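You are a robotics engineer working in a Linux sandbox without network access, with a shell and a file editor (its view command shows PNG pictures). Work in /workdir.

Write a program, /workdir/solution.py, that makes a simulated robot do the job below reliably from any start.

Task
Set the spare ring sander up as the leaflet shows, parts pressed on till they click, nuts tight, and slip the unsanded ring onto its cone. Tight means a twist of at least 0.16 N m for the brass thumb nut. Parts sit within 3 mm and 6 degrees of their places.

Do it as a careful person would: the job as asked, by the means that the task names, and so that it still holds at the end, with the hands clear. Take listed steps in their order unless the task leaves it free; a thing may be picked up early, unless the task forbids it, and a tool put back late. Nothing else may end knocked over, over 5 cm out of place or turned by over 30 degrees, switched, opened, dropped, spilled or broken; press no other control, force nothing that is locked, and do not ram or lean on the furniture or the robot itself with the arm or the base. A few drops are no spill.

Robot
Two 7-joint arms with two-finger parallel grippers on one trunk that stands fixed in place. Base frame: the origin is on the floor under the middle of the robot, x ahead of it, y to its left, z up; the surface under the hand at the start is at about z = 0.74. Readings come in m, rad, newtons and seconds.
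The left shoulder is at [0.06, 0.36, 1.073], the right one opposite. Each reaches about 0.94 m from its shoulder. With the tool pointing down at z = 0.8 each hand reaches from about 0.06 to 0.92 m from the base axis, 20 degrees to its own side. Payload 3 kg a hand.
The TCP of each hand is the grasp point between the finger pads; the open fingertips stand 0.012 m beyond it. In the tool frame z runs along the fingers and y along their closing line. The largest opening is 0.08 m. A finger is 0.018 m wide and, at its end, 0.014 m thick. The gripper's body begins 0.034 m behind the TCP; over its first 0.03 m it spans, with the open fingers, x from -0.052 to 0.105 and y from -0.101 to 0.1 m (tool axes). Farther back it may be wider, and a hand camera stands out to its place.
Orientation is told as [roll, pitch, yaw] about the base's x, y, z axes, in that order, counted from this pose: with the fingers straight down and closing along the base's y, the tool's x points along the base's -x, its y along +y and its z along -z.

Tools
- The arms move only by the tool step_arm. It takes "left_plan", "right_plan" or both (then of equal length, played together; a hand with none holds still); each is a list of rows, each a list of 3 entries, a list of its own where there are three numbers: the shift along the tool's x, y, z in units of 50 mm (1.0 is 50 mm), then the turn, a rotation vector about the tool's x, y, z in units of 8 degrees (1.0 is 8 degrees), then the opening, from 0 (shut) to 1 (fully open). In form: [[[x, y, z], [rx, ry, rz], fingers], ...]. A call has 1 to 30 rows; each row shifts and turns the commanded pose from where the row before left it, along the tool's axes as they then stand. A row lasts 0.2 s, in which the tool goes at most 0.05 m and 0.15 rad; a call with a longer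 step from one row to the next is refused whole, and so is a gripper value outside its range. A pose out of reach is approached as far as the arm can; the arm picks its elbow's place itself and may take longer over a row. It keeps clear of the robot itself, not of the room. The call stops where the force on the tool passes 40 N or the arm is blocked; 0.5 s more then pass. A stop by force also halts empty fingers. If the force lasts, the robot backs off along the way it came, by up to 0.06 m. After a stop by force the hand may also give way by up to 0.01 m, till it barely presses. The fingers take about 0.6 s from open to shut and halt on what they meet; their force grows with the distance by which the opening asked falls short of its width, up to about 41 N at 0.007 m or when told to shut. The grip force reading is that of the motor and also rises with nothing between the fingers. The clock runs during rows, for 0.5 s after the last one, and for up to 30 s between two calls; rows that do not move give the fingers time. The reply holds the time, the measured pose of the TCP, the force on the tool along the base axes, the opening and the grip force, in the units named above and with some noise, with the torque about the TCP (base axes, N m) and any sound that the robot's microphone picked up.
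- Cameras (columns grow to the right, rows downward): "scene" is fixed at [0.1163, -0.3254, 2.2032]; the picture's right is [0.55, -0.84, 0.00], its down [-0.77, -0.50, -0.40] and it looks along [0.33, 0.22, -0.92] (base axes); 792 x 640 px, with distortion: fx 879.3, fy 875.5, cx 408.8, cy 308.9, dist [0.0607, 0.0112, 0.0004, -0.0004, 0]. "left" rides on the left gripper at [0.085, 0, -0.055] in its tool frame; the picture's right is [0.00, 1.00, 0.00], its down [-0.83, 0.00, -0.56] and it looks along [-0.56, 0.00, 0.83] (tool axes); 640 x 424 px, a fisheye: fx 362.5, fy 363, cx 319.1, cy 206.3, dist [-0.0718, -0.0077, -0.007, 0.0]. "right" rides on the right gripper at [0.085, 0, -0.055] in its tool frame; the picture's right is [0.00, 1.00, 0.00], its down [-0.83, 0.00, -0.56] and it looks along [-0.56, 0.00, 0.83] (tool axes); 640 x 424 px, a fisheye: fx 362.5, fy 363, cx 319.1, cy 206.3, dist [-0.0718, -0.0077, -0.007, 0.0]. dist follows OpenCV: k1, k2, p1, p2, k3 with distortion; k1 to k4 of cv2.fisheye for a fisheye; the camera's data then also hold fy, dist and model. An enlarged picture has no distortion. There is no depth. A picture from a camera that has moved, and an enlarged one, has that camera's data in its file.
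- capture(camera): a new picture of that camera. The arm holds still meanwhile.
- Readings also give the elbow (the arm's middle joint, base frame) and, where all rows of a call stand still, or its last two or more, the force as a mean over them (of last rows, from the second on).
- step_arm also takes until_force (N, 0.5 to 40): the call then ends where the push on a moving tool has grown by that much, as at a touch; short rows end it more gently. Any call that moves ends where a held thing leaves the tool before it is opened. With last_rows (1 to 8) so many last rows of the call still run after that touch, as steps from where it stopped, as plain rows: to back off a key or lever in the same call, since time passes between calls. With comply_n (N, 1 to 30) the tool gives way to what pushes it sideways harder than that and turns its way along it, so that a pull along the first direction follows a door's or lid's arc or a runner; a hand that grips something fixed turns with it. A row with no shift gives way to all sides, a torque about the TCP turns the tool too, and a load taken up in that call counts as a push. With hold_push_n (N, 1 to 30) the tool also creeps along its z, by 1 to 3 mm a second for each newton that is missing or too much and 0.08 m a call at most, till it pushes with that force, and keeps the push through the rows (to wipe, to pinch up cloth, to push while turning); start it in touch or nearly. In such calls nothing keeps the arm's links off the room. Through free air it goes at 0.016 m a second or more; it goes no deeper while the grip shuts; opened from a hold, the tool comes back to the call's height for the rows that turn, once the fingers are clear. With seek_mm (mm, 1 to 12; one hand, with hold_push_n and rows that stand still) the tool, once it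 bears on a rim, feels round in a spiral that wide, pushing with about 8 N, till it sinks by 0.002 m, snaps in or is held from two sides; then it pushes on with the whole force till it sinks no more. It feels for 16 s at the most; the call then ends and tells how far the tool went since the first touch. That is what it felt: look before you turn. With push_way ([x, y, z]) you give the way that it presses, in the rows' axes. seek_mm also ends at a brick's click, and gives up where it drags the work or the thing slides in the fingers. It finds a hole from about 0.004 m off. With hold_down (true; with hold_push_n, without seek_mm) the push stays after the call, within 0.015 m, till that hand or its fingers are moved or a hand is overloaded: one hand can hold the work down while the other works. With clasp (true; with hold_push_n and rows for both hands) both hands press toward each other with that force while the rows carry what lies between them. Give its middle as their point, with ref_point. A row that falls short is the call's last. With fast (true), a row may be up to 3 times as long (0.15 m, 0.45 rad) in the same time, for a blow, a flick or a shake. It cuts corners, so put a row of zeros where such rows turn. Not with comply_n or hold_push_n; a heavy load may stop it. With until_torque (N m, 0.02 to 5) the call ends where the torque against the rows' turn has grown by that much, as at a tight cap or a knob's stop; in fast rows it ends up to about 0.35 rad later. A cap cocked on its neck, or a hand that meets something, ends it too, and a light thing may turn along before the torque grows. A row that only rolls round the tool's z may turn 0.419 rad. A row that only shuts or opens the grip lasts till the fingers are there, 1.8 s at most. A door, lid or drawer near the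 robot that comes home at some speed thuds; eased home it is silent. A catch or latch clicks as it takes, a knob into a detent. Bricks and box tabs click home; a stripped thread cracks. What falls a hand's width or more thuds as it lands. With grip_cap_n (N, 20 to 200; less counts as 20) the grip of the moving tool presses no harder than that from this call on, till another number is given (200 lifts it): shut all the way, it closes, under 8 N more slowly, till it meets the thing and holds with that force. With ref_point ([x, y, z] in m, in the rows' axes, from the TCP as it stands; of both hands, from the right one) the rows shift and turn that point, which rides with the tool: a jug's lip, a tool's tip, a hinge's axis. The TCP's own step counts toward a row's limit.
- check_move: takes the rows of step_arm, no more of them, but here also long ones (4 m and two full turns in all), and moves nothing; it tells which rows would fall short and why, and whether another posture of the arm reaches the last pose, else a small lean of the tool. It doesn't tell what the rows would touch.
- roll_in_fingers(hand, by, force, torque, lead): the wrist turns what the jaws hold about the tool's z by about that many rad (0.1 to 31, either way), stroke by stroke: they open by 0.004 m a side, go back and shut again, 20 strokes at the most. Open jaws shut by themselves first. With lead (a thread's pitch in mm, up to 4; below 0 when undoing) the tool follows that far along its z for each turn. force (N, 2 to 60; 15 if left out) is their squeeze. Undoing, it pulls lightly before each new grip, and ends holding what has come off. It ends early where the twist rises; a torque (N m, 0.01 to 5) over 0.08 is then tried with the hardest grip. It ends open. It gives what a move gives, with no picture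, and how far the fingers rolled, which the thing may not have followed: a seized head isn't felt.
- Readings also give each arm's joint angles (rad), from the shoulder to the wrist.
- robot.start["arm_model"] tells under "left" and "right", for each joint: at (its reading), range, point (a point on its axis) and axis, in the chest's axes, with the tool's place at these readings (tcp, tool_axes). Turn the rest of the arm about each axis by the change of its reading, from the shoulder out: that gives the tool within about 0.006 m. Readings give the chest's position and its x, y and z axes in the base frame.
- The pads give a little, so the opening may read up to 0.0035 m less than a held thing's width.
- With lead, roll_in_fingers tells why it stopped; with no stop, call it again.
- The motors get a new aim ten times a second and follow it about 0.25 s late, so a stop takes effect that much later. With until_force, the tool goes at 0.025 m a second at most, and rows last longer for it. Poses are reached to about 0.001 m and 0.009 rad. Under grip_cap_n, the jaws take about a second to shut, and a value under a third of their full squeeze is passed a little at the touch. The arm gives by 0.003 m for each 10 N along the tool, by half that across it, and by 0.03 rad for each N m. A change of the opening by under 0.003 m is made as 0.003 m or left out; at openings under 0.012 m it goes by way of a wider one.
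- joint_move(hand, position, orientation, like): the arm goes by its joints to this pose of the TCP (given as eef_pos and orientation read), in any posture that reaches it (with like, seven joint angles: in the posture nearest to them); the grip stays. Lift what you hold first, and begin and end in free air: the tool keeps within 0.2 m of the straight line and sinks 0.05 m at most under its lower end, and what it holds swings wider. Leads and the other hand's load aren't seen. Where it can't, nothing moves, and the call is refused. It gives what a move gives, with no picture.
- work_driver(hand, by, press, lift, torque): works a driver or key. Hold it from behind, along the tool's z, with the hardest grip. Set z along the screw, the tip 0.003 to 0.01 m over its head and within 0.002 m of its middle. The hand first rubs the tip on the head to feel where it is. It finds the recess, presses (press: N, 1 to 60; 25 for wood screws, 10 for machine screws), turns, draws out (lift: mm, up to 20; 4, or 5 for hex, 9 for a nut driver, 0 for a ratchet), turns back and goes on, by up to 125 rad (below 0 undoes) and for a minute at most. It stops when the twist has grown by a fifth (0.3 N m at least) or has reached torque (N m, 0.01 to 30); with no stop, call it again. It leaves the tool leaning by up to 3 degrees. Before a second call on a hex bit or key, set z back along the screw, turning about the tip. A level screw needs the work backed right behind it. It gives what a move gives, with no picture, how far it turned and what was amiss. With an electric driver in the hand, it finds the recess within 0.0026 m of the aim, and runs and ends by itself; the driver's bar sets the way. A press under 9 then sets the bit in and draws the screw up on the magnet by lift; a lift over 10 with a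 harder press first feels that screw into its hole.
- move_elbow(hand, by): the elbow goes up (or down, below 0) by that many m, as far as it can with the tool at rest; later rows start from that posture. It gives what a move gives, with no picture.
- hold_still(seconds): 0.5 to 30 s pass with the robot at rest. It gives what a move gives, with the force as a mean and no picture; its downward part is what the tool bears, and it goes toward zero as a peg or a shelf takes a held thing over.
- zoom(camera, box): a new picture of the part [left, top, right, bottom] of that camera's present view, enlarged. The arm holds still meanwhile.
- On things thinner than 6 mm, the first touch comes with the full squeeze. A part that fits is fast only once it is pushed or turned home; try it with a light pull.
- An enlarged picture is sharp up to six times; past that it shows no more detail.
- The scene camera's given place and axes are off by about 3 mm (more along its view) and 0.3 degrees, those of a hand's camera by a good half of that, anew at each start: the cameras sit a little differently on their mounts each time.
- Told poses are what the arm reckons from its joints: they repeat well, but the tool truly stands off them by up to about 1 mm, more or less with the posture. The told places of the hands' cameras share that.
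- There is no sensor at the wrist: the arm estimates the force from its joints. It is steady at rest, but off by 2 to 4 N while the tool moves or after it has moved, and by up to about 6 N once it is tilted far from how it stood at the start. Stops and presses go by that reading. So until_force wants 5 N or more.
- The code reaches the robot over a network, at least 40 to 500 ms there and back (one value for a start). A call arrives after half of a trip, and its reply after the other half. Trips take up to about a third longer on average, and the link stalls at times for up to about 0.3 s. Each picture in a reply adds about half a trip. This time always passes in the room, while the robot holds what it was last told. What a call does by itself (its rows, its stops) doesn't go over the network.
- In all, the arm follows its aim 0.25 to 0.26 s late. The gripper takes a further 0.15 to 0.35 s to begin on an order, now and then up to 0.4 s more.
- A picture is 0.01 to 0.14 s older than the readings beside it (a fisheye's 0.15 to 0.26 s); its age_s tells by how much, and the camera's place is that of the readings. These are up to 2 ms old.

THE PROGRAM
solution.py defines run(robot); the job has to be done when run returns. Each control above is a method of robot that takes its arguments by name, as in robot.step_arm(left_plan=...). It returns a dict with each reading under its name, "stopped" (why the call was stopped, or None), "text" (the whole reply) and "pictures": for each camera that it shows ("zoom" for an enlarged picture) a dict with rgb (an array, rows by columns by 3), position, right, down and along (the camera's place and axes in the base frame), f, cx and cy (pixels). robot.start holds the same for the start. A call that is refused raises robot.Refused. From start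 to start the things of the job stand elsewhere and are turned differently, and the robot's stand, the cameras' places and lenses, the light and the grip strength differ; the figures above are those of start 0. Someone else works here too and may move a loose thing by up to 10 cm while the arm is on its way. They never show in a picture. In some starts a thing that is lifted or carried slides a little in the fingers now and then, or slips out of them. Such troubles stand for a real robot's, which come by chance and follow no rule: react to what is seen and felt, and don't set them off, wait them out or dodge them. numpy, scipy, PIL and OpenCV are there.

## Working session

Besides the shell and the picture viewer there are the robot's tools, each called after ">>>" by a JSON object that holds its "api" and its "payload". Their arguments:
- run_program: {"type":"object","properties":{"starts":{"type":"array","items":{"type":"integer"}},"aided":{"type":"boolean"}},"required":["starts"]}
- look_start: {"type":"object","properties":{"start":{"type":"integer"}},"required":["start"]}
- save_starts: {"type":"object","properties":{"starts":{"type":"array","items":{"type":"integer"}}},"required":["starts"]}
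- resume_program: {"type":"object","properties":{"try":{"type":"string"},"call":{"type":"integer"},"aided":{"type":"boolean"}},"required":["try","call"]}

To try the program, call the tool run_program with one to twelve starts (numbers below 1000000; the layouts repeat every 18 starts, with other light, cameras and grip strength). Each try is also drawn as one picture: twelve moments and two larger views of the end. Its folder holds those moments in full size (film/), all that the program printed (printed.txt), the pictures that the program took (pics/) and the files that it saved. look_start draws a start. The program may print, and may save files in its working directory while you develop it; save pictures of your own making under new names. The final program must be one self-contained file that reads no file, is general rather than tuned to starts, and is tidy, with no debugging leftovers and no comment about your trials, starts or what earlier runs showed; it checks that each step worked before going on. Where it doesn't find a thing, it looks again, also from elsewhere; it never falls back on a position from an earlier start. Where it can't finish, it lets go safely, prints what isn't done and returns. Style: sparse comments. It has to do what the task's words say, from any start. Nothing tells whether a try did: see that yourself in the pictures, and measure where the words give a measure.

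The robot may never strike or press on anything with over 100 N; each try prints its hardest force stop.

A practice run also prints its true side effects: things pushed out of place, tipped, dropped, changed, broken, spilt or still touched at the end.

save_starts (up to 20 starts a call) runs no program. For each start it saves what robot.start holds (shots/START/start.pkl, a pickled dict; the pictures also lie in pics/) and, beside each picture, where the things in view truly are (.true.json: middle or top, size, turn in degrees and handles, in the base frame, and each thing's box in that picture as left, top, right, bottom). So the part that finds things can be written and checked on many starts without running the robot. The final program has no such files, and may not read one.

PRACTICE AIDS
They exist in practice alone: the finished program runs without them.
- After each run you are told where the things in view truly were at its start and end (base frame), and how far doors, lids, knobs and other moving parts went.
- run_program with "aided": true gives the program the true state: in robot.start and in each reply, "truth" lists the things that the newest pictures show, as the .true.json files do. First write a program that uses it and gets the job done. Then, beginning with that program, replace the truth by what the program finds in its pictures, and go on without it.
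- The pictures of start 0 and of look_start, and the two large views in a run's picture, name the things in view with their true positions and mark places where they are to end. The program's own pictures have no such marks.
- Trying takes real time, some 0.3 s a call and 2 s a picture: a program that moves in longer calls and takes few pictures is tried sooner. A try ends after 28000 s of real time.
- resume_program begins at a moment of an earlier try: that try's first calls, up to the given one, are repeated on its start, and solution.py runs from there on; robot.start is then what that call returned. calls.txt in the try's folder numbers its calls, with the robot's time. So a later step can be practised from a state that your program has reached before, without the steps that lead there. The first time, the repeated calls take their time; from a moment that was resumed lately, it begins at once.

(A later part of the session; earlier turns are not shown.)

```bash
cd /workdir && cat src/a_core.py src/b_models.py
```

```text
"""Sets the spare ring sander up as its leaflet shows and slips the unsanded ring onto the cone."""
import itertools

import cv2
import numpy as np
from scipy.spatial.transform import Rotation

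MM = 0.001
DEG = np.pi / 180
X, Y, Z = np.eye(3)
DOWN = np.diag([-1.0, 1.0, -1.0])
RANDOM = np.random.default_rng(0)


# ---------------------------------------------------------------- poses

def turn(vector):
    return Rotation.from_rotvec(np.array(vector, float)).as_matrix()


def turn_of(matrix):
    return Rotation.from_matrix(np.array(matrix[..., :3, :3])).as_rotvec()


def pose(point=(0, 0, 0), axes=np.eye(3)):
    point, axes = np.asarray(point, float), np.asarray(axes, float)
    out = np.zeros(np.broadcast_shapes(point.shape[:-1], axes.shape[:-2]) + (4, 4))
    out[..., :3, :3], out[..., :3, 3], out[..., 3, 3] = axes, point, 1
    return out


def shifted(frame, by):
    return pose(by) @ frame


def nudge(six):
    return pose(six[:3], turn(six[3:6]))


def apply(frame, points):
    return points @ np.swapaxes(frame[..., :3, :3], -1, -2) + frame[..., None, :3, 3]


def unit(vector):
    return vector / (np.linalg.norm(vector, axis=-1, keepdims=True) + 1e-12)


def swing(start, end):
    """The shortest rotation vector that takes one direction to another."""
    axis = np.cross(start, end)
    return unit(axis) * np.arctan2(np.linalg.norm(axis, axis=-1), (start * end).sum(-1))[..., None]


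inverse = np.linalg.inv
length = np.linalg.norm


# ---------------------------------------------------------------- shapes

class Shape:
    """A profile of (radius, height) corners, anticlockwise, swept round a core rectangle; all in mm.

    With no core it is a turned part. A corner's third number rounds it or, below 0, bevels it."""

    def __init__(self, corners, core=(0, 0), at=(0, 0, 0), axes=np.eye(3), seen=True):
        profile, self.sharp = [], []
        for k, (*corner, ease) in enumerate((*corner, 0)[:3] for corner in corners):
            back, on = (unit(np.subtract(corners[j][:2], corner)) for j in (k - 1, (k + 1) % len(corners)))
            for angle in np.linspace(0, np.pi / 2, 5 if ease > 0 else 2 if ease else 1):
                profile.append(corner + abs(ease) * (back * (1 - np.sin(angle)) + on * (1 - np.cos(angle))))
                self.sharp.append(ease <= 0)
        self.profile, self.core = np.array(profile) * MM, np.array(core) * MM
        self.frame, self.seen = pose(np.array(at) * MM, axes), seen
        self.inner = self.profile[:, 0] <= -self.core.min()
        radius, (low, high) = self.profile[:, 0].max(), np.sort(self.profile[:, 1])[[0, -1]]
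        middle = apply(self.frame, np.array([[0, 0, (low + high) / 2]]))[0]
        half = np.abs(axes) @ np.r_[self.core + radius, (high - low) / 2]
        self.low, self.high = middle - half, middle + half

    def distance(self, points):
        local = (points - self.frame[:3, 3]) @ self.frame[:3, :3]
        off = np.abs(local[..., :2]) - self.core
        radius = np.hypot(*np.moveaxis(np.maximum(off, 0), -1, 0)) + np.minimum(off.max(-1), 0)
        height = local[..., 2]
        nearest, inside = np.full(height.shape, np.inf), np.zeros(height.shape, bool)
        for k, (r, h) in enumerate(self.profile):
            if self.inner[k] and self.inner[k - 1]:
                continue
            dr, dh = self.profile[k - 1] - (r, h)
            a, b = radius - r, height - h
            along = np.clip((a * dr + b * dh) / (dr * dr + dh * dh), 0, 1)
            nearest = np.minimum(nearest, (a - along * dr) ** 2 + (b - along * dh) ** 2)
            if dh:
                inside ^= ((b >= 0) != (b >= dh)) & (a < b * dr / dh)
        return np.where(inside, -1, 1) * np.sqrt(nearest)

    def outline(self, radius, step):
        """Points of the core's rim and their outward normals, about `step` apart at that radius."""
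        bases, normals = [], []
        corners = self.core * [(1, 1), (-1, 1), (-1, -1), (1, -1)]
        for k in range(4):
            count = int(np.ceil(max(radius, 0) * np.pi / 2 / step))
            angle = (k + (np.arange(count) + 0.5) / max(count, 1)) * np.pi / 2
            side = corners[(k + 1) % 4] - corners[k]
            share = (np.arange(n := int(np.ceil(length(side) / step))) + 0.5) / max(n, 1)
            angle = np.r_[angle, np.full(n, (k + 1) * np.pi / 2)]
            bases.append(corners[k] + np.r_[np.zeros(count), share][:, None] * side)
            normals.append(np.c_[np.cos(angle), np.sin(angle)])
        return np.vstack(bases), np.vstack(normals)

    def skin(self, step):
        points = []
        for k in range(len(self.profile)):
            if not (self.inner[k] and self.inner[k - 1]):
                count = int(np.ceil(length(self.profile[k] - self.profile[k - 1]) / step))
                for radius, height in np.linspace(self.profile[k], self.profile[k - 1], count, endpoint=False):
                    if radius >= 0 and radius + self.core.max() > 0:
                        bases, normals = self.outline(radius, step)
                        points.append(np.c_[bases + radius * normals, np.full(len(bases), height)])
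        return apply(self.frame, np.vstack(points))

    def edges(self, eye, step):
        """Points and tangents of the creases, and of the contours seen from `eye`."""
        eye = (eye - self.frame[:3, 3]) @ self.frame[:3, :3]

        def facing(k, bases, normals):
            (r0, h0), (r1, h1) = self.profile[k - 1], self.profile[k % len(self.profile)]
            return (h1 - h0) * ((normals * (bases - eye[:2])).sum(1) + r0) - (r1 - r0) * (h0 - eye[2])

        found = []
        fine_bases, fine_normals = self.outline(0.02, 0.0012)
        for k in np.flatnonzero(~self.inner):
            (r0, h0), (r1, h1) = self.profile[k - 1], self.profile[k]
            bases, normals = self.outline(r1, step)
            keep = self.sharp[k] | (facing(k, bases, normals) * facing(k + 1, bases, normals) < 0)
            level = np.ones(keep.sum())
            found.append((np.c_[(bases + r1 * normals)[keep], h1 * level],
                          np.c_[normals[keep, ::-1] * (-1, 1), 0 * level]))
            if not self.inner[k - 1]:
                side = facing(k, fine_bases, fine_normals)
                for i in np.flatnonzero(side * np.roll(side, 1) < 0):
                    share = side[i] / (side[i] - side[i - 1])
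                    normal = unit(fine_normals[i] + share * (fine_normals[i - 1] - fine_normals[i]))
                    found.append(line(np.r_[fine_bases[i] + r0 * normal, h0],
                                      np.r_[fine_bases[i] + r1 * normal, h1], step))
        points, tangents = (np.vstack(each) for each in zip(*found))
        return apply(self.frame, points), tangents @ self.frame[:3, :3].T


class Lines:
    """Edges, as chains of points in mm, of something whose body is not modelled."""
    seen, low, high = True, np.full(3, np.inf), np.full(3, -np.inf)

    def __init__(self, *chains):
        self.chains = [np.array(chain, float) * MM for chain in chains]

    def skin(self, step):
        return np.zeros((0, 3))

    def edges(self, eye, step):
        found = [line(*ends, step) for chain in self.chains for ends in zip(chain, chain[1:])]
        return tuple(np.vstack(each) for each in zip(*found))


def line(start, end, step):
    count = max(1, round(length(end - start) / step))
    share = (np.arange(count)[:, None] + 0.5) / count
    return start + share * (end - start), np.tile(unit(end - start), (count, 1))


def block(one, other, corner=0.0, top=0.0, bottom=0.0, **more):
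    x, y, z = np.abs(np.subtract(one, other)) / 2
    return Shape([(-x - y, -z), (corner, -z, bottom), (corner, z, top), (-x - y, z)],
                 (x - corner, y - corner), np.add(one, other) / 2, **more)


def tube(radius, bore, width, bevel=0.6, bore_bevel=0.8):
    half = width / 2
    return Shape([(bore, -half, -bore_bevel), (radius, -half, -bevel), (radius, half, -bevel), (bore, half, -bore_bevel)])


def circle(middle, radius):
    return [np.add(middle, (radius * np.cos(angle), radius * np.sin(angle), 0)) for angle in np.arange(21) * 18 * DEG]


def skin(shapes, step):
    return np.vstack([shape.skin(step) for shape in shapes])


def distance(shapes, frame, points, within=0.03):
    """Distance of points from shapes that stand at `frame`; beyond `within` it is not worked out."""
    local = (points.reshape(-1, 3) - frame[:3, 3]) @ frame[:3, :3]
    out = np.full(len(local), within)
    low, high = local.min(0, initial=np.inf) - within, local.max(0, initial=-np.inf) + within
    for shape in shapes:
        if (shape.low < high).all() and (shape.high > low).all():
            near = ((local > shape.low - within) & (local < shape.high + within)).all(1)
            if near.any():
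                out[near] = np.minimum(out[near], shape.distance(local[near]))
    return out.reshape(points.shape[:-1])


# ---------------------------------------------------------------- the things

BOTH = (-1, 1)
ALONG_Y = turn(-X * np.pi / 2)
AXIS = dict(at=(0, 0, 88), axes=ALONG_Y)

# The motor's frame lies on the bench under its middle; the long shaft points along +y.
STUDS = [Shape([(0, 162), (2.95, 162), (2.95, 217, -0.8), (0, 217)], at=(0, 36.5 * s, 0)) for s in BOTH]
TOP = [block((-25, -57, 140), (25, 57, 162), 1, 1),
       Shape([(0, 162), (3, 162), (3, 168.4, 0.8), (0, 168.4, 0.8)], (13.5, 20.3)),
       *(block((-3, 7.5 * s, 161), (3, 12.6 * s, 162.2)) for s in BOTH), *STUDS]
HUBS = Shape([(0, -94.7), (26.4, -94.7, 1.5), (26.4, 94.7, 1.5), (0, 94.7)], **AXIS)
SHAFT = [HUBS, Shape([(0, 94.7), (11, 94.7), (11, 111), (5.96, 111), (5.96, 183, -2), (0, 183)], **AXIS)]
STUB = [HUBS, Shape([(0, -121), (8, -121, -1.25), (8, -94.7), (0, -94.7)], **AXIS)]
BRACKETS = [block((64 * s, 73 * t - 195, 0), corner, 0.5, 0.5) for s in BOTH for t in BOTH
            for corner in ((58 * s, 52 * t - 195, 8), (39.5 * s, 79 * t - 195, 8))]
CASING = [Shape([(0, -88), (27, -88), (46, -81), (58, -70), (65, -55), (65, 55), (58, 70), (46, 81), (27, 88), (0, 88)],
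                seen=False, **AXIS),
          *(Shape([(0, -69), (9, -69), (9, 69), (0, 69)], at=(51 * s, 0, 88 + 51 * t), axes=ALONG_Y, seen=False)
            for s in BOTH for t in BOTH),
          block((-55, -50, 0), (55, 50, 40), seen=False), block((-69, -26, 70), (-60, 26, 106), seen=False),
          block((-63.6, -58.2, 0), (63.6, 58.2, 8.4), 2, 2), block((55, -27, 62), (91.4, 27, 116), 3, 3)]
MOTOR = [*CASING, *TOP, *SHAFT, STUB[1], *BRACKETS]
RACK = [block((-212.5, -412, 0), (-137.5, 350, 8)),
        *(block((-175 - x, y - half, 8), (-175 + x, y + half, 14)) for x, y, half in (
            (22, 305, 14.5), (18, 245, 9.5), (21, 180, 11.5), (18, 120, 9.5), (16, 55, 11.5), (14.5, -27, 13),
            (12, -119, 4), (16.5, -192, 6), (12, -260, 4), (17, -325, 9), (14, -380, 10.5)))]
# The wall, and the end of the bench where another job stands.
KEEP_OFF = [block((290, -900, 0), (400, 1200, 900)), block((-80, 555, 0), (90, 1200, 140)),
            block((80, 535, 0), (290, 1200, 275))]

# A leaflet's frame lies in the middle of its front foot.
LEAFLET = [block((54, -225, -40), (107, 225, 277), axes=turn(Y * 27 * DEG))]
LEAFLET_RIM = [Lines([(135, -210, 265), (0, -210, 0), (0, 210, 0), (135, 210, 265)])]

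HAND = [block((22, -13, -80), (110, 13, -45)), block((-22, -102, -64), (22, 102, -34)),
        block((-32, -102, -107), (32, 102, -64)), block((-52, -16, -77), (-22, 16, -41)),
        block((-25, -88, -147), (25, 88, -110)), Shape([(0, -160), (44, -160), (44, -107), (0, -107)])]
PAD = [block((-9, 0, -5), (9, 14.5, 12))]
FINGER = [*PAD, block((-10.5, 10, -34), (10.5, 26, -20)),
          block((-10.5, 5.6, -22), (10.5, 19.6, -5), axes=turn(X * 31 * DEG))]


def finger_frames(gap):
    return [pose(Y * gap / 2), pose(-Y * gap / 2, turn(Z * np.pi))]


def pad_lines(gap):
    chains = [[(8.78, 2, 10.4), (8.78, 13.8, 10.4)], [(8.78, 2, -4.83), (8.78, 9, -4.83)],
              [(8.78, 9.47, 9.9), (8.78, 9.47, -4.3)], [(8.78, 14.35, 9.7), (8.78, 14.35, -4.1)],
              [(-8.78, 2, -4.83), (-8.78, 6.5, -4.83)]]
    return [Lines(*((chain + Y * gap / MM / 2) * (1, s, 1) for chain in chains for s in BOTH))]


HAND_SKIN = np.r_[skin(HAND[:2], 11 * MM), skin(HAND[2:], 16 * MM)]
HAND_SKIN = HAND_SKIN[distance(HAND, np.eye(4), HAND_SKIN + Z * 0.5 * MM) > -0.1 * MM]
PAD_SKIN, FINGER_SKIN = skin(PAD, 4 * MM), skin(FINGER[1:], 8 * MM)
FINGER_ROOM = np.r_[np.full(len(PAD_SKIN), 1.0 * MM), np.full(len(FINGER_SKIN), 2.5 * MM)]
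HAND_ROOM = np.r_[FINGER_ROOM, FINGER_ROOM, np.full(len(HAND_SKIN), 5 * MM)]
SPARE = 11 * MM
PAD_FACE = np.array([(x, 0, z) for x in np.linspace(-8, 8, 9) for z in np.linspace(-4, 10, 8)]) * MM
PAD_CORNERS = np.array([(9 * s * MM, 14 * t * MM, 12 * MM, 1) for s in BOTH for t in BOTH])
HAND_CORNERS = np.array([(x, y, shape.high[2], 1) for shape in HAND[:4]
                         for x in (shape.low[0], shape.high[0]) for y in (shape.low[1], shape.high[1])])


def hand_points(gap):
    return np.vstack([*(apply(frame, np.r_[PAD_SKIN, FINGER_SKIN]) for frame in finger_frames(gap)), HAND_SKIN])


def hand_solids(hand, gap):
    """What hides things from the hand's own camera."""
    return [(HAND[1:2], hand), *((FINGER, hand @ frame) for frame in finger_frames(gap))]


# Colours against the bench's wood: log brightness, log red/green, log blue/green; then their spreads.
BLACK = (-0.3, -0.2, 0.15), (0.35, 0.07, 0.09)
GREY = (0.5, -0.19, 0.12), (0.3, 0.06, 0.07)
STEEL = (0.7, -0.18, 0.12), (0.6, 0.09, 0.1)
WHITE = (0.88, -0.18, 0.1), (0.35, 0.07, 0.08)
RED = (-0.08, 0.33, 0.11), (0.5, 0.12, 0.12)
BRASS = (0.1, 0.0, -0.7), (0.9, 0.25, 0.3)
BLUE = (0.35, -0.38, 0.21), (0.4, 0.07, 0.08)
GREEN = (0.45, -0.28, 0.12), (0.45, 0.045, 0.06)

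SPINS = [Z * angle * DEG for angle in range(0, 360, 15)]
HALF_TURNS = [Z * 0, Z * np.pi]
FLAT, ON_EDGE, ON_SIDE, UPSET = Z * 0, Y * np.pi / 2, X * np.pi / 2, X * np.pi


class Kind:
    """A sort of part. `holds` are (middle, closing axis, width) in mm, `twins` the turns that leave it alike,
    `rests` the turns in which it can lie, the handiest first; turned by `reverse` it fits as well; set down
    turned by `rocks`, it still comes to rest."""

    def __init__(self, name, shapes, colour, holds, twins=SPINS, rests=(ON_EDGE, FLAT), reverse=None, squeeze=200,
                 rocks=()):
        self.name, self.shapes, self.colour, self.reverse, self.squeeze = name, shapes, colour, reverse, squeeze
        self.rocks = turn([FLAT, *rocks])
        self.points = skin(shapes, 6 * MM)
        self.twins = pose(axes=turn(twins))
        self.round = twins is SPINS
        self.rests = turn(rests)
        found = []
        for middle, closing, width in holds:
            level = np.c_[np.cross(closing, np.roll(closing, 1)), closing, np.roll(closing, 1)]
            axes = turn(np.arange(0, 360, 5)[:, None] * DEG * closing) @ level
            grips = np.vstack([pose((middle - axes @ (side, 0, depth)) * MM, axes)
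                               for side in (0, 4, -4, 7, -7) for depth in (2.5, 6, 8.5, 10)])
            gaps = distance(shapes, np.eye(4), apply(grips, PAD_FACE + Y * width / 2 * MM), 2 * MM)
            touch = np.clip(1 - gaps / (1.5 * MM), 0, 1).mean(1)
            found.append((grips, np.full(len(grips), width * MM), touch))
        grips, widths, touch = (np.concatenate(each) for each in zip(*found))
        firm = touch > 0.35 * touch.max()
        self.grips, self.widths, self.costs = grips[firm], widths[firm], 3 * (1 - touch[firm] / touch.max()) ** 2

    def standing(self, axes, place):
        return pose(place - Z * (self.points @ axes[2]).min(), axes)

    def lying(self, frame, level):
        """The frame in which it comes to rest on the bench from this one."""
        ups = np.vstack([self.twins[:, :3, :3] @ rest[2] for rest in self.rests]) @ frame[:3, :3].T
        if self.round:
            ups = np.array([rest[2, 2] * frame[:3, 2] + length(rest[2, :2]) * unit(Z - frame[2, 2] * frame[:3, 2])
                            for rest in self.rests])
        return self.standing(turn(swing(ups[ups[:, 2].argmax()], Z)) @ frame[:3, :3], np.r_[frame[:2, 3], level])

    def set_down(self, rest, place):
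        """The frames in which it may be let go to lie in that rest, and their costs."""
        twins = turn(HALF_TURNS if self.round else [FLAT])
        options = [(self.standing(turn(Z * yaw * DEG) @ rest @ rock @ twin, place), 0.3 * (k > 0))
                   for k, rock in enumerate(self.rocks) for twin in twins for yaw in range(0, 360, 30)]
        return (np.array(each) for each in zip(*options))


def disc(name, colour, radius, *sizes):
    return Kind(name, [tube(radius, *sizes)], colour, [((0, 0, 0), Y, 2 * radius)], reverse=UPSET)


CAPACITOR = Kind('capacitor', [block((-13, -20, -16), (13, 20, 16), 1.5, 1.5, 1.5)], BLACK,
                 [(middle, closing * s, width) for s in BOTH for middle, closing, width in (
                     ((0, 0, 0), X, 26), ((0, 0, 7), X, 26), ((0, 0, 0), Z, 32), ((-5, 0, 0), Z, 32), ((0, 0, 0), Y, 40),
                     *(((6.5 * t, 0, 13 * u), Y, 40) for t in BOTH for u in BOTH),
                     *(((0, 14 * t, 13), X, 26) for t in BOTH))],
                 [FLAT], (FLAT, ON_EDGE, -ON_EDGE, ON_SIDE, -ON_SIDE, UPSET), reverse=Z * np.pi,
                 rocks=[Y * 10 * DEG, Y * -10 * DEG])
COVER = Kind('capacitor cover',
             [Shape([(9.8, -21), (12.3, -21), (12.3, 21, 7), (-60, 21), (-60, 18.5), (9.8, 18.5)], (11.1, 41.7)),
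              Lines(*(circle((0, 36.5 * s, 21), 3.7) for s in BOTH))], GREY,
             [((0, 0, height), X * s, 46.8) for s in BOTH for height in (6, -8)] + [((0, 0, 0), Z * s, 42) for s in BOTH],
             HALF_TURNS, (FLAT, ON_EDGE, -ON_EDGE, UPSET))
NUT = Kind('thumb nut', [Shape([(3.3, -8), (5.3, -8), (5.3, -1.3), (12, -1.3), (12, 8, -0.62), (3.3, 8, -0.85)])],
           BRASS, [((0, 0, 3), Y, 24)], rests=(FLAT, ON_EDGE, UPSET))
FLANGE = disc('flange', STEEL, 16.95, 6.34, 10.05)
DRUM = disc('emery drum', RED, 26.9, 6.34, 20)
FELT = disc('felt wheel', WHITE, 23.94, 6.34, 14)
COLLAR = disc('locking collar', BLACK, 12.95, 6.22, 14)
PAN = Kind('dust pan',
           [Shape([(-120, -18), (11, -18, 5), (11, 18, 0.8), (8.2, 18, 0.8), (8.2, -15.5, 3), (-120, -15.5)], (44, 59))],
           BLUE, [(middle, closing * s, 2.8) for s in BOTH for t in BOTH
                  for middle, closing in (((53.6 * t, 0, 8), X), ((0, 68.6 * t, 8), Y))], HALF_TURNS, [FLAT])
TAPER = Kind('steel taper',
             [Shape([(8, -67.5, -0.5), (10.84, -67.5, -0.5), (10.84, -45), (10.84, -37.8, 2), (1.43, 67.5), (0, 67.5),
                     (0, -43), (8, -43)])], STEEL, [((0, 0, height), Y, 21.7) for height in (-50, -44)], rests=[Y * 95 * DEG])
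CONE = Kind('sandpaper cone',
            [Shape([(11.36, -55), (13, -55), (11.9, -42.4), (13.9, -42.4), (13.9, -37), (11.4, -37), (3.06, 55), (0, 55),
                    (0, 52), (1.6, 52)])], RED, [((0, 0, -42), Y, 27)], rests=[Y * 96.5 * DEG], squeeze=20)
CLAMP = disc('clamp ring', BRASS, 14.32, 11.53, 9, 0.6, 0.47)
RING = disc('unsanded ring', STEEL, 11.17, 9.66, 12.05, 0.33, 0.35)


class Seat:
    """Where a part goes, in the motor's frame and in mm: it enters along -`way` over the last `depth`.
    `site` is what it is aimed at, `pocket` its place in the rack, `fork` the opening that bears on its back."""

    def __init__(self, kind, middle, way, depth, site, pocket=None, clicks=False, fork=None, aside=(0, 0, 0)):
        self.kind, self.way, self.depth, self.site, self.clicks = kind, way, depth * MM, site, clicks
        self.frame = pose(np.array(middle) * MM, turn(swing(Z, way)))
        self.pocket = pocket and pose(np.array((-175, *pocket)) * MM, self.frame[:3, :3])
        self.fork, self.aside = fork, np.array(aside) * MM


SEATS = [Seat(CAPACITOR, (0, 0, 178), Z, 6.3, TOP, clicks=True, fork=0),
         Seat(COVER, (0, 0, 183), Z, 54.5, TOP),
         Seat(NUT, (0, 36.5, 218), Z, 7, STUDS),
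         Seat(NUT, (0, -36.5, 218), Z, 7, STUDS),
         Seat(FLANGE, (0, 116, 88), Y, 72, SHAFT, (245, 24.8), fork=16),
         Seat(DRUM, (0, 131, 88), Y, 62, SHAFT, (305, 34.6), fork=16),
         Seat(FELT, (0, 148, 88), Y, 42, SHAFT, (180, 31.7), fork=16),
         Seat(FLANGE, (0, 160, 88), Y, 28, SHAFT, (120, 24.8), fork=16),
         Seat(COLLAR, (0, 172.5, 88), Y, 17.5, SHAFT, (55, 21), clicks=True, fork=14),
         Seat(PAN, (0, -195, 18), Z, 8.3, BRACKETS, aside=(0, -16, 0)),
         Seat(TAPER, (0, -166, 88), -Y, 22.3, STUB, (-77, 20), clicks=True, fork=0),
         Seat(CONE, (0, -190, 88), -Y, 98.5, STUB, (-230, 21), clicks=True, fork=0),
         Seat(CLAMP, (0, -158, 88), -Y, 91.5, STUB, (-325, 22), clicks=True, fork=24),
         Seat(RING, (0, -177, 88), -Y, 74, STUB, (-380, 19), fork=20)]
```

```bash
cd /workdir && cat src/c_vision.py
```

```text
# ---------------------------------------------------------------- pictures

CAMERA = pose((0.085, 0, -0.055), np.c_[Y, (-0.8267, 0, -0.5627), (-0.5627, 0, 0.8267)])
RAY_STEPS = np.geomspace(0.0006, 0.2, 34)


class Picture:
    def __init__(self, data):
        self.rgb = np.asarray(data['rgb'], np.float32)
        self.told = pose(data['position'], Rotation.from_matrix(
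            np.c_[data['right'], data['down'], data['along']]).as_matrix())
        self.focal = np.array([data['f'], data.get('fy', data['f'])])
        self.centre = np.array([data['cx'], data['cy']])
        self.fisheye = data['dist'] if data.get('model') == 'fisheye' else None
        self.frame = self.told
        self.hiders = []

    def project(self, points):
        """Pixels of points given in the camera's axes."""
        flat, depth = points[..., :2], points[..., 2:]
        if self.fisheye is None:
            return flat / np.maximum(depth, 1e-4) * self.focal + self.centre
        angle = np.arctan2(length(flat, axis=-1, keepdims=True), depth)
        angle = np.minimum(angle, 1.2)
        bent = angle * (1 + sum(k * angle ** (2 * i + 2) for i, k in enumerate(self.fisheye)))
        return unit(flat) * bent * self.focal + self.centre

    def pixels(self, points):
        return self.project(apply(inverse(self.frame), points))

    def holds(self, pixels, margin=3):
        return ((pixels > margin) & (pixels < np.array(self.rgb.shape[1::-1]) - 1 - margin)).all(-1)

    def colours(self, pixels, image=None):
        pixels = pixels.astype(np.float32)
        return cv2.remap(self.rgb if image is None else image, pixels[..., 0], pixels[..., 1],
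                         cv2.INTER_LINEAR, borderMode=cv2.BORDER_REPLICATE)

    def likeness(self, colour):
        """How much each pixel looks like that colour, from 0 to 1."""
        light = np.log(cv2.GaussianBlur(self.rgb, (0, 0), 0.8) + 6)
        tints = np.dstack([light.mean(2), light[..., 0] - light[..., 1], light[..., 2] - light[..., 1]])
        warmth = tints[..., 1] - tints[..., 2]
        low, high = np.percentile(warmth, (65, 95))
        wood = np.median(tints[(warmth >= low) & (warmth <= high)], axis=0)
        return (1 / (1 + (((tints - wood - colour[0]) / colour[1]) ** 2).sum(2) ** 2 / 4)).astype(np.float32)

    def uncovered(self, solids):
        """1 at the pixels that none of the solids covers."""
        free = np.ones(self.rgb.shape[:2], np.float32)
        for shapes, frame in [*solids, *self.hiders]:
            points = apply(inverse(self.frame) @ frame, skin(shapes, 5 * MM))
            pixels = self.project(points)
            shown = self.holds(pixels, -60) & (points[:, 2] > 0.01)
            for pixel, span in zip(pixels[shown], length(points[shown], axis=1)):
                cv2.circle(free, pixel.astype(int).tolist(), int(1 + 4 * MM * self.focal[0] / span), 0, -1)
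        return free


def spot(views, half, low, high, yaws, cell=3 * MM):
    """Patches of that half size on the level plane between two corners: (score, place, yaw), best first.
    `views` are (picture, likeness, uncovered)."""
    rim = 12 * MM
    pad = int(length(half + rim) / cell) + 1
    xs, ys = (np.arange(-pad, (high[k] - low[k]) / cell + pad) * cell + low[k] for k in (0, 1))
    grid = np.stack(np.broadcast_arrays(xs[:, None], ys, low[2]), -1)
    met, seen = np.zeros((2, *grid.shape[:2]), np.float32)
    for picture, likeness, free in views:
        pixels = picture.pixels(grid)
        steep = unit(picture.frame[:3, 3] - grid)[..., 2]
        weight = picture.holds(pixels) * picture.colours(pixels, free) * steep ** 4
        met, seen = met + weight * picture.colours(pixels, likeness), seen + weight
    share = (met / (seen + 0.02)).astype(np.float32)
    around = np.stack(np.meshgrid(*[np.arange(-pad, pad + 1) * cell] * 2, indexing='ij'), -1)
    scores = []
    for yaw in yaws:
        beyond = (np.abs(around @ turn(Z * yaw)[:2, :2]) - half).max(-1)
        inside, outside = beyond < 0, (beyond > cell) & (beyond < rim + cell)
        scores.append(cv2.filter2D(share, -1, inside / inside.sum() - outside / outside.sum())[pad:-pad, pad:-pad])
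    best = np.max(scores, axis=0)
    size = 2 * int(max(half) / cell) + 5
    peaks = np.argwhere((best >= cv2.dilate(best, np.ones((size, size)))) & (best > 0.12))
    found = [(best[i, j], grid[i + pad, j + pad], yaws[np.argmax([score[i, j] for score in scores])]) for i, j in peaks]
    return sorted(found, key=lambda each: -each[0])


def label_upright(picture, frame):
    """The capacitor's frame, turned so that its print, if in view, stands upright on the -x face."""
    def print_shown(frame):
        if unit(picture.frame[:3, 3] - frame[:3, 3]) @ frame[:3, 0] > -0.3:
            return 0
        face = np.stack(np.broadcast_arrays(-13, np.linspace(-11, 11, 60), np.linspace(6.5, 10.5, 8)[:, None]), -1) * MM
        upper, lower = (np.log(picture.colours(picture.pixels(apply(frame, face * (1, 1, s)))).mean(2) + 6).std()
                        for s in (1, -1))
        return upper - 2 * lower

    options = [frame @ pose(axes=turn(axis * np.pi)) for axis in (0 * X, X, Y, Z)]
    best = max(options, key=print_shown)
    return best if print_shown(best) > 0.1 else frame


def in_view(points, eye, solids, margin):
    """Which points no solid hides from `eye`."""
    rays = points[:, None] + unit(eye - points)[:, None] * RAY_STEPS[:, None]
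    before = RAY_STEPS < length(eye - points, axis=1)[:, None]
    clear = np.ones(len(points), bool)
    for shapes, frame in solids:
        blocked = distance(shapes, frame, rays, 0.002) < np.minimum(margin, 0.1 * RAY_STEPS - 0.0002)
        clear &= ~(blocked & before).any(1)
    return clear


class Sight:
    """A solid in a picture; `place` gives its frame and the camera's from the unknowns of a fit."""

    def __init__(self, picture, shapes, place, hiders=(), step=1.5 * MM):
        self.picture, self.shapes, self.place, self.step = picture, shapes, place, step
        self.hiders = [*hiders, *picture.hiders]

    def edges(self, frame, camera):
        eye = (inverse(frame) @ camera)[:3, 3]
        found = [shape.edges(eye, self.step) for shape in self.shapes if shape.seen]
        points, tangents = (np.vstack(each) for each in zip(*found))
        keep = self.picture.holds(self.picture.project(apply(inverse(camera) @ frame, points)))
        keep[keep] = in_view(points[keep], eye, [(self.shapes, np.eye(4))], -0.00015)
        keep[keep] = in_view(apply(frame, points[keep]), camera[:3, 3], self.hiders, 0.001)
        self.keep = keep  #DEV
        return points[keep], tangents[keep]

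    def measure(self, unknowns, spread):
        """For each edge point: its motion per unknown, and the offsets (m) and strengths of edges near it."""
        def pixels(points, values):
            frame, camera = self.place(values)
            return self.picture.project(apply(inverse(camera) @ frame, points))

        frame, camera = self.place(unknowns)
        points, tangents = self.edges(frame, camera)
        if not len(points):
            return np.zeros((0, len(unknowns))), np.zeros((0, 6)), np.zeros((0, 6)), np.zeros(0)
        at = pixels(points, unknowns)
        along = unit(pixels(points + 1e-4 * tangents, unknowns) - at)
        across = along[:, ::-1] * (1, -1)
        pixel = length(apply(frame, points) - camera[:3, 3], axis=1) / self.picture.focal[0]
        motion = np.zeros((len(points), len(unknowns)))
        for k in np.flatnonzero(spread):
            moved = pixels(points, unknowns + 1e-5 * (np.arange(len(unknowns)) == k)) - at
            motion[:, k] = (moved * across).sum(1) * pixel / 1e-5
        reach = int(np.clip(2.5 * np.median(length(motion * spread, axis=1) / pixel), 12, 200))
        steps = np.arange(-reach, reach + 1)
        strips = sum(self.picture.colours((at + side * along)[:, None] + steps[:, None] * across[:, None])
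                     for side in (-3, -1.5, 0, 1.5, 3)) / 5
        strips = cv2.GaussianBlur(np.sqrt(strips + 8) * 16, (7, 1), 1.0)
        change = (strips[:, 2:] - strips[:, :-2]) / 2
        grey = change.mean(2)
        slope = np.sqrt(grey ** 2 + 3 * ((change - grey[..., None]) ** 2).sum(2))
        before, here, after = slope[:, :-2], slope[:, 1:-1], slope[:, 2:]
        peaks = np.where((here > before) & (here >= after), here ** 2 / (here ** 2 + 4), 0)
        offsets = steps[2:-2] + 0.5 * (after - before) / np.maximum(2 * here - before - after, 1e-6)
        best = np.argsort(-peaks * (1 - 0.3 * np.abs(steps[2:-2]) / reach), axis=1)[:, :6]
        offsets, peaks = (np.take_along_axis(each, best, 1) for each in (offsets, peaks))
        return motion, np.clip(offsets, -reach, reach) * pixel[:, None], peaks, pixel


def fit(sights, sigma, rounds=3):
    """The unknowns that lay the solids' edges on those of the pictures, and the share of edges met."""
    sigma = np.array(sigma, float)
    free = sigma > 0
    unknowns, spread = np.zeros(len(sigma)), sigma
    for stage in range(rounds + 2):
        motion, offsets, strengths, pixel = (
            np.concatenate(each) for each in zip(*(sight.measure(unknowns, spread) for sight in sights)))
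        if len(motion) < 12:
            return unknowns, 0.0
        wander = np.median(length(motion * spread, axis=1))
        step = np.zeros(len(sigma))
        if stage < rounds:
            some = np.linspace(0, len(motion) - 1, min(len(motion), 250)).astype(int)
            for narrow in (1, 0.4):
                slack = np.maximum(0.2 * wander * narrow, pixel[some])[:, None]
                trials = step + np.r_[np.zeros((1, len(sigma))), RANDOM.normal(size=(900, len(sigma)))] * spread * narrow
                miss = ((trials @ motion[some].T)[..., None] - offsets[some]).astype(np.float32) / slack
                met = (strengths[some] / (1 + miss * miss)).max(2).mean(1)
                odd = (((unknowns + trials)[:, free] / sigma[free]) ** 2).sum(1)
                step = trials[np.argmax(met - 0.004 * odd)]
        slack = np.maximum(0.12 * MM, 1.2 * pixel)
        for loose in np.geomspace(max(1, 0.2 * wander / np.median(slack)), 1, 5):
            miss = offsets - (motion @ step)[:, None]
            trust = strengths / (1 + (miss / (loose * slack[:, None])) ** 2) ** 2
            pick = trust.argmax(1)[:, None]
            miss, trust = (np.take_along_axis(each, pick, 1)[:, 0] for each in (miss, trust))
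            weight = trust / (loose * slack) ** 2 * min(1, 40 * len(sights) / len(miss))
            rows = motion[:, free]
            step[free] += np.linalg.solve(rows.T * weight @ rows + np.diag(sigma[free] ** -2.0),
                                          rows.T @ (weight * miss) - (unknowns + step)[free] / sigma[free] ** 2)
        unknowns, spread = unknowns + step, spread * 0.4
    miss = (offsets - (motion @ step)[:, None]) / np.maximum(0.35 * MM, 1.5 * pixel)[:, None]
    return unknowns, float((strengths * (np.abs(miss) < 1)).max(1).mean())


def locate(pictures, shapes, frame, sigma, about=None, hiders=(), step=1.5 * MM):
    """Fits a solid near `frame`; sigma gives its freedom in mm and degrees along and round the axes of `about`."""
    about = pose(frame[:3, 3]) if about is None else about
    rest = inverse(about) @ frame

    def sight(picture):
        return Sight(picture, shapes, lambda six: (about @ nudge(six) @ rest, picture.frame), hiders, step)

    six, share = fit([sight(picture) for picture in pictures], np.array(sigma) * np.repeat([MM, DEG], 3))
    audit(pictures, shapes, about @ nudge(six) @ rest, six, share, sigma)  #DEV
    return about @ nudge(six) @ rest, share
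```

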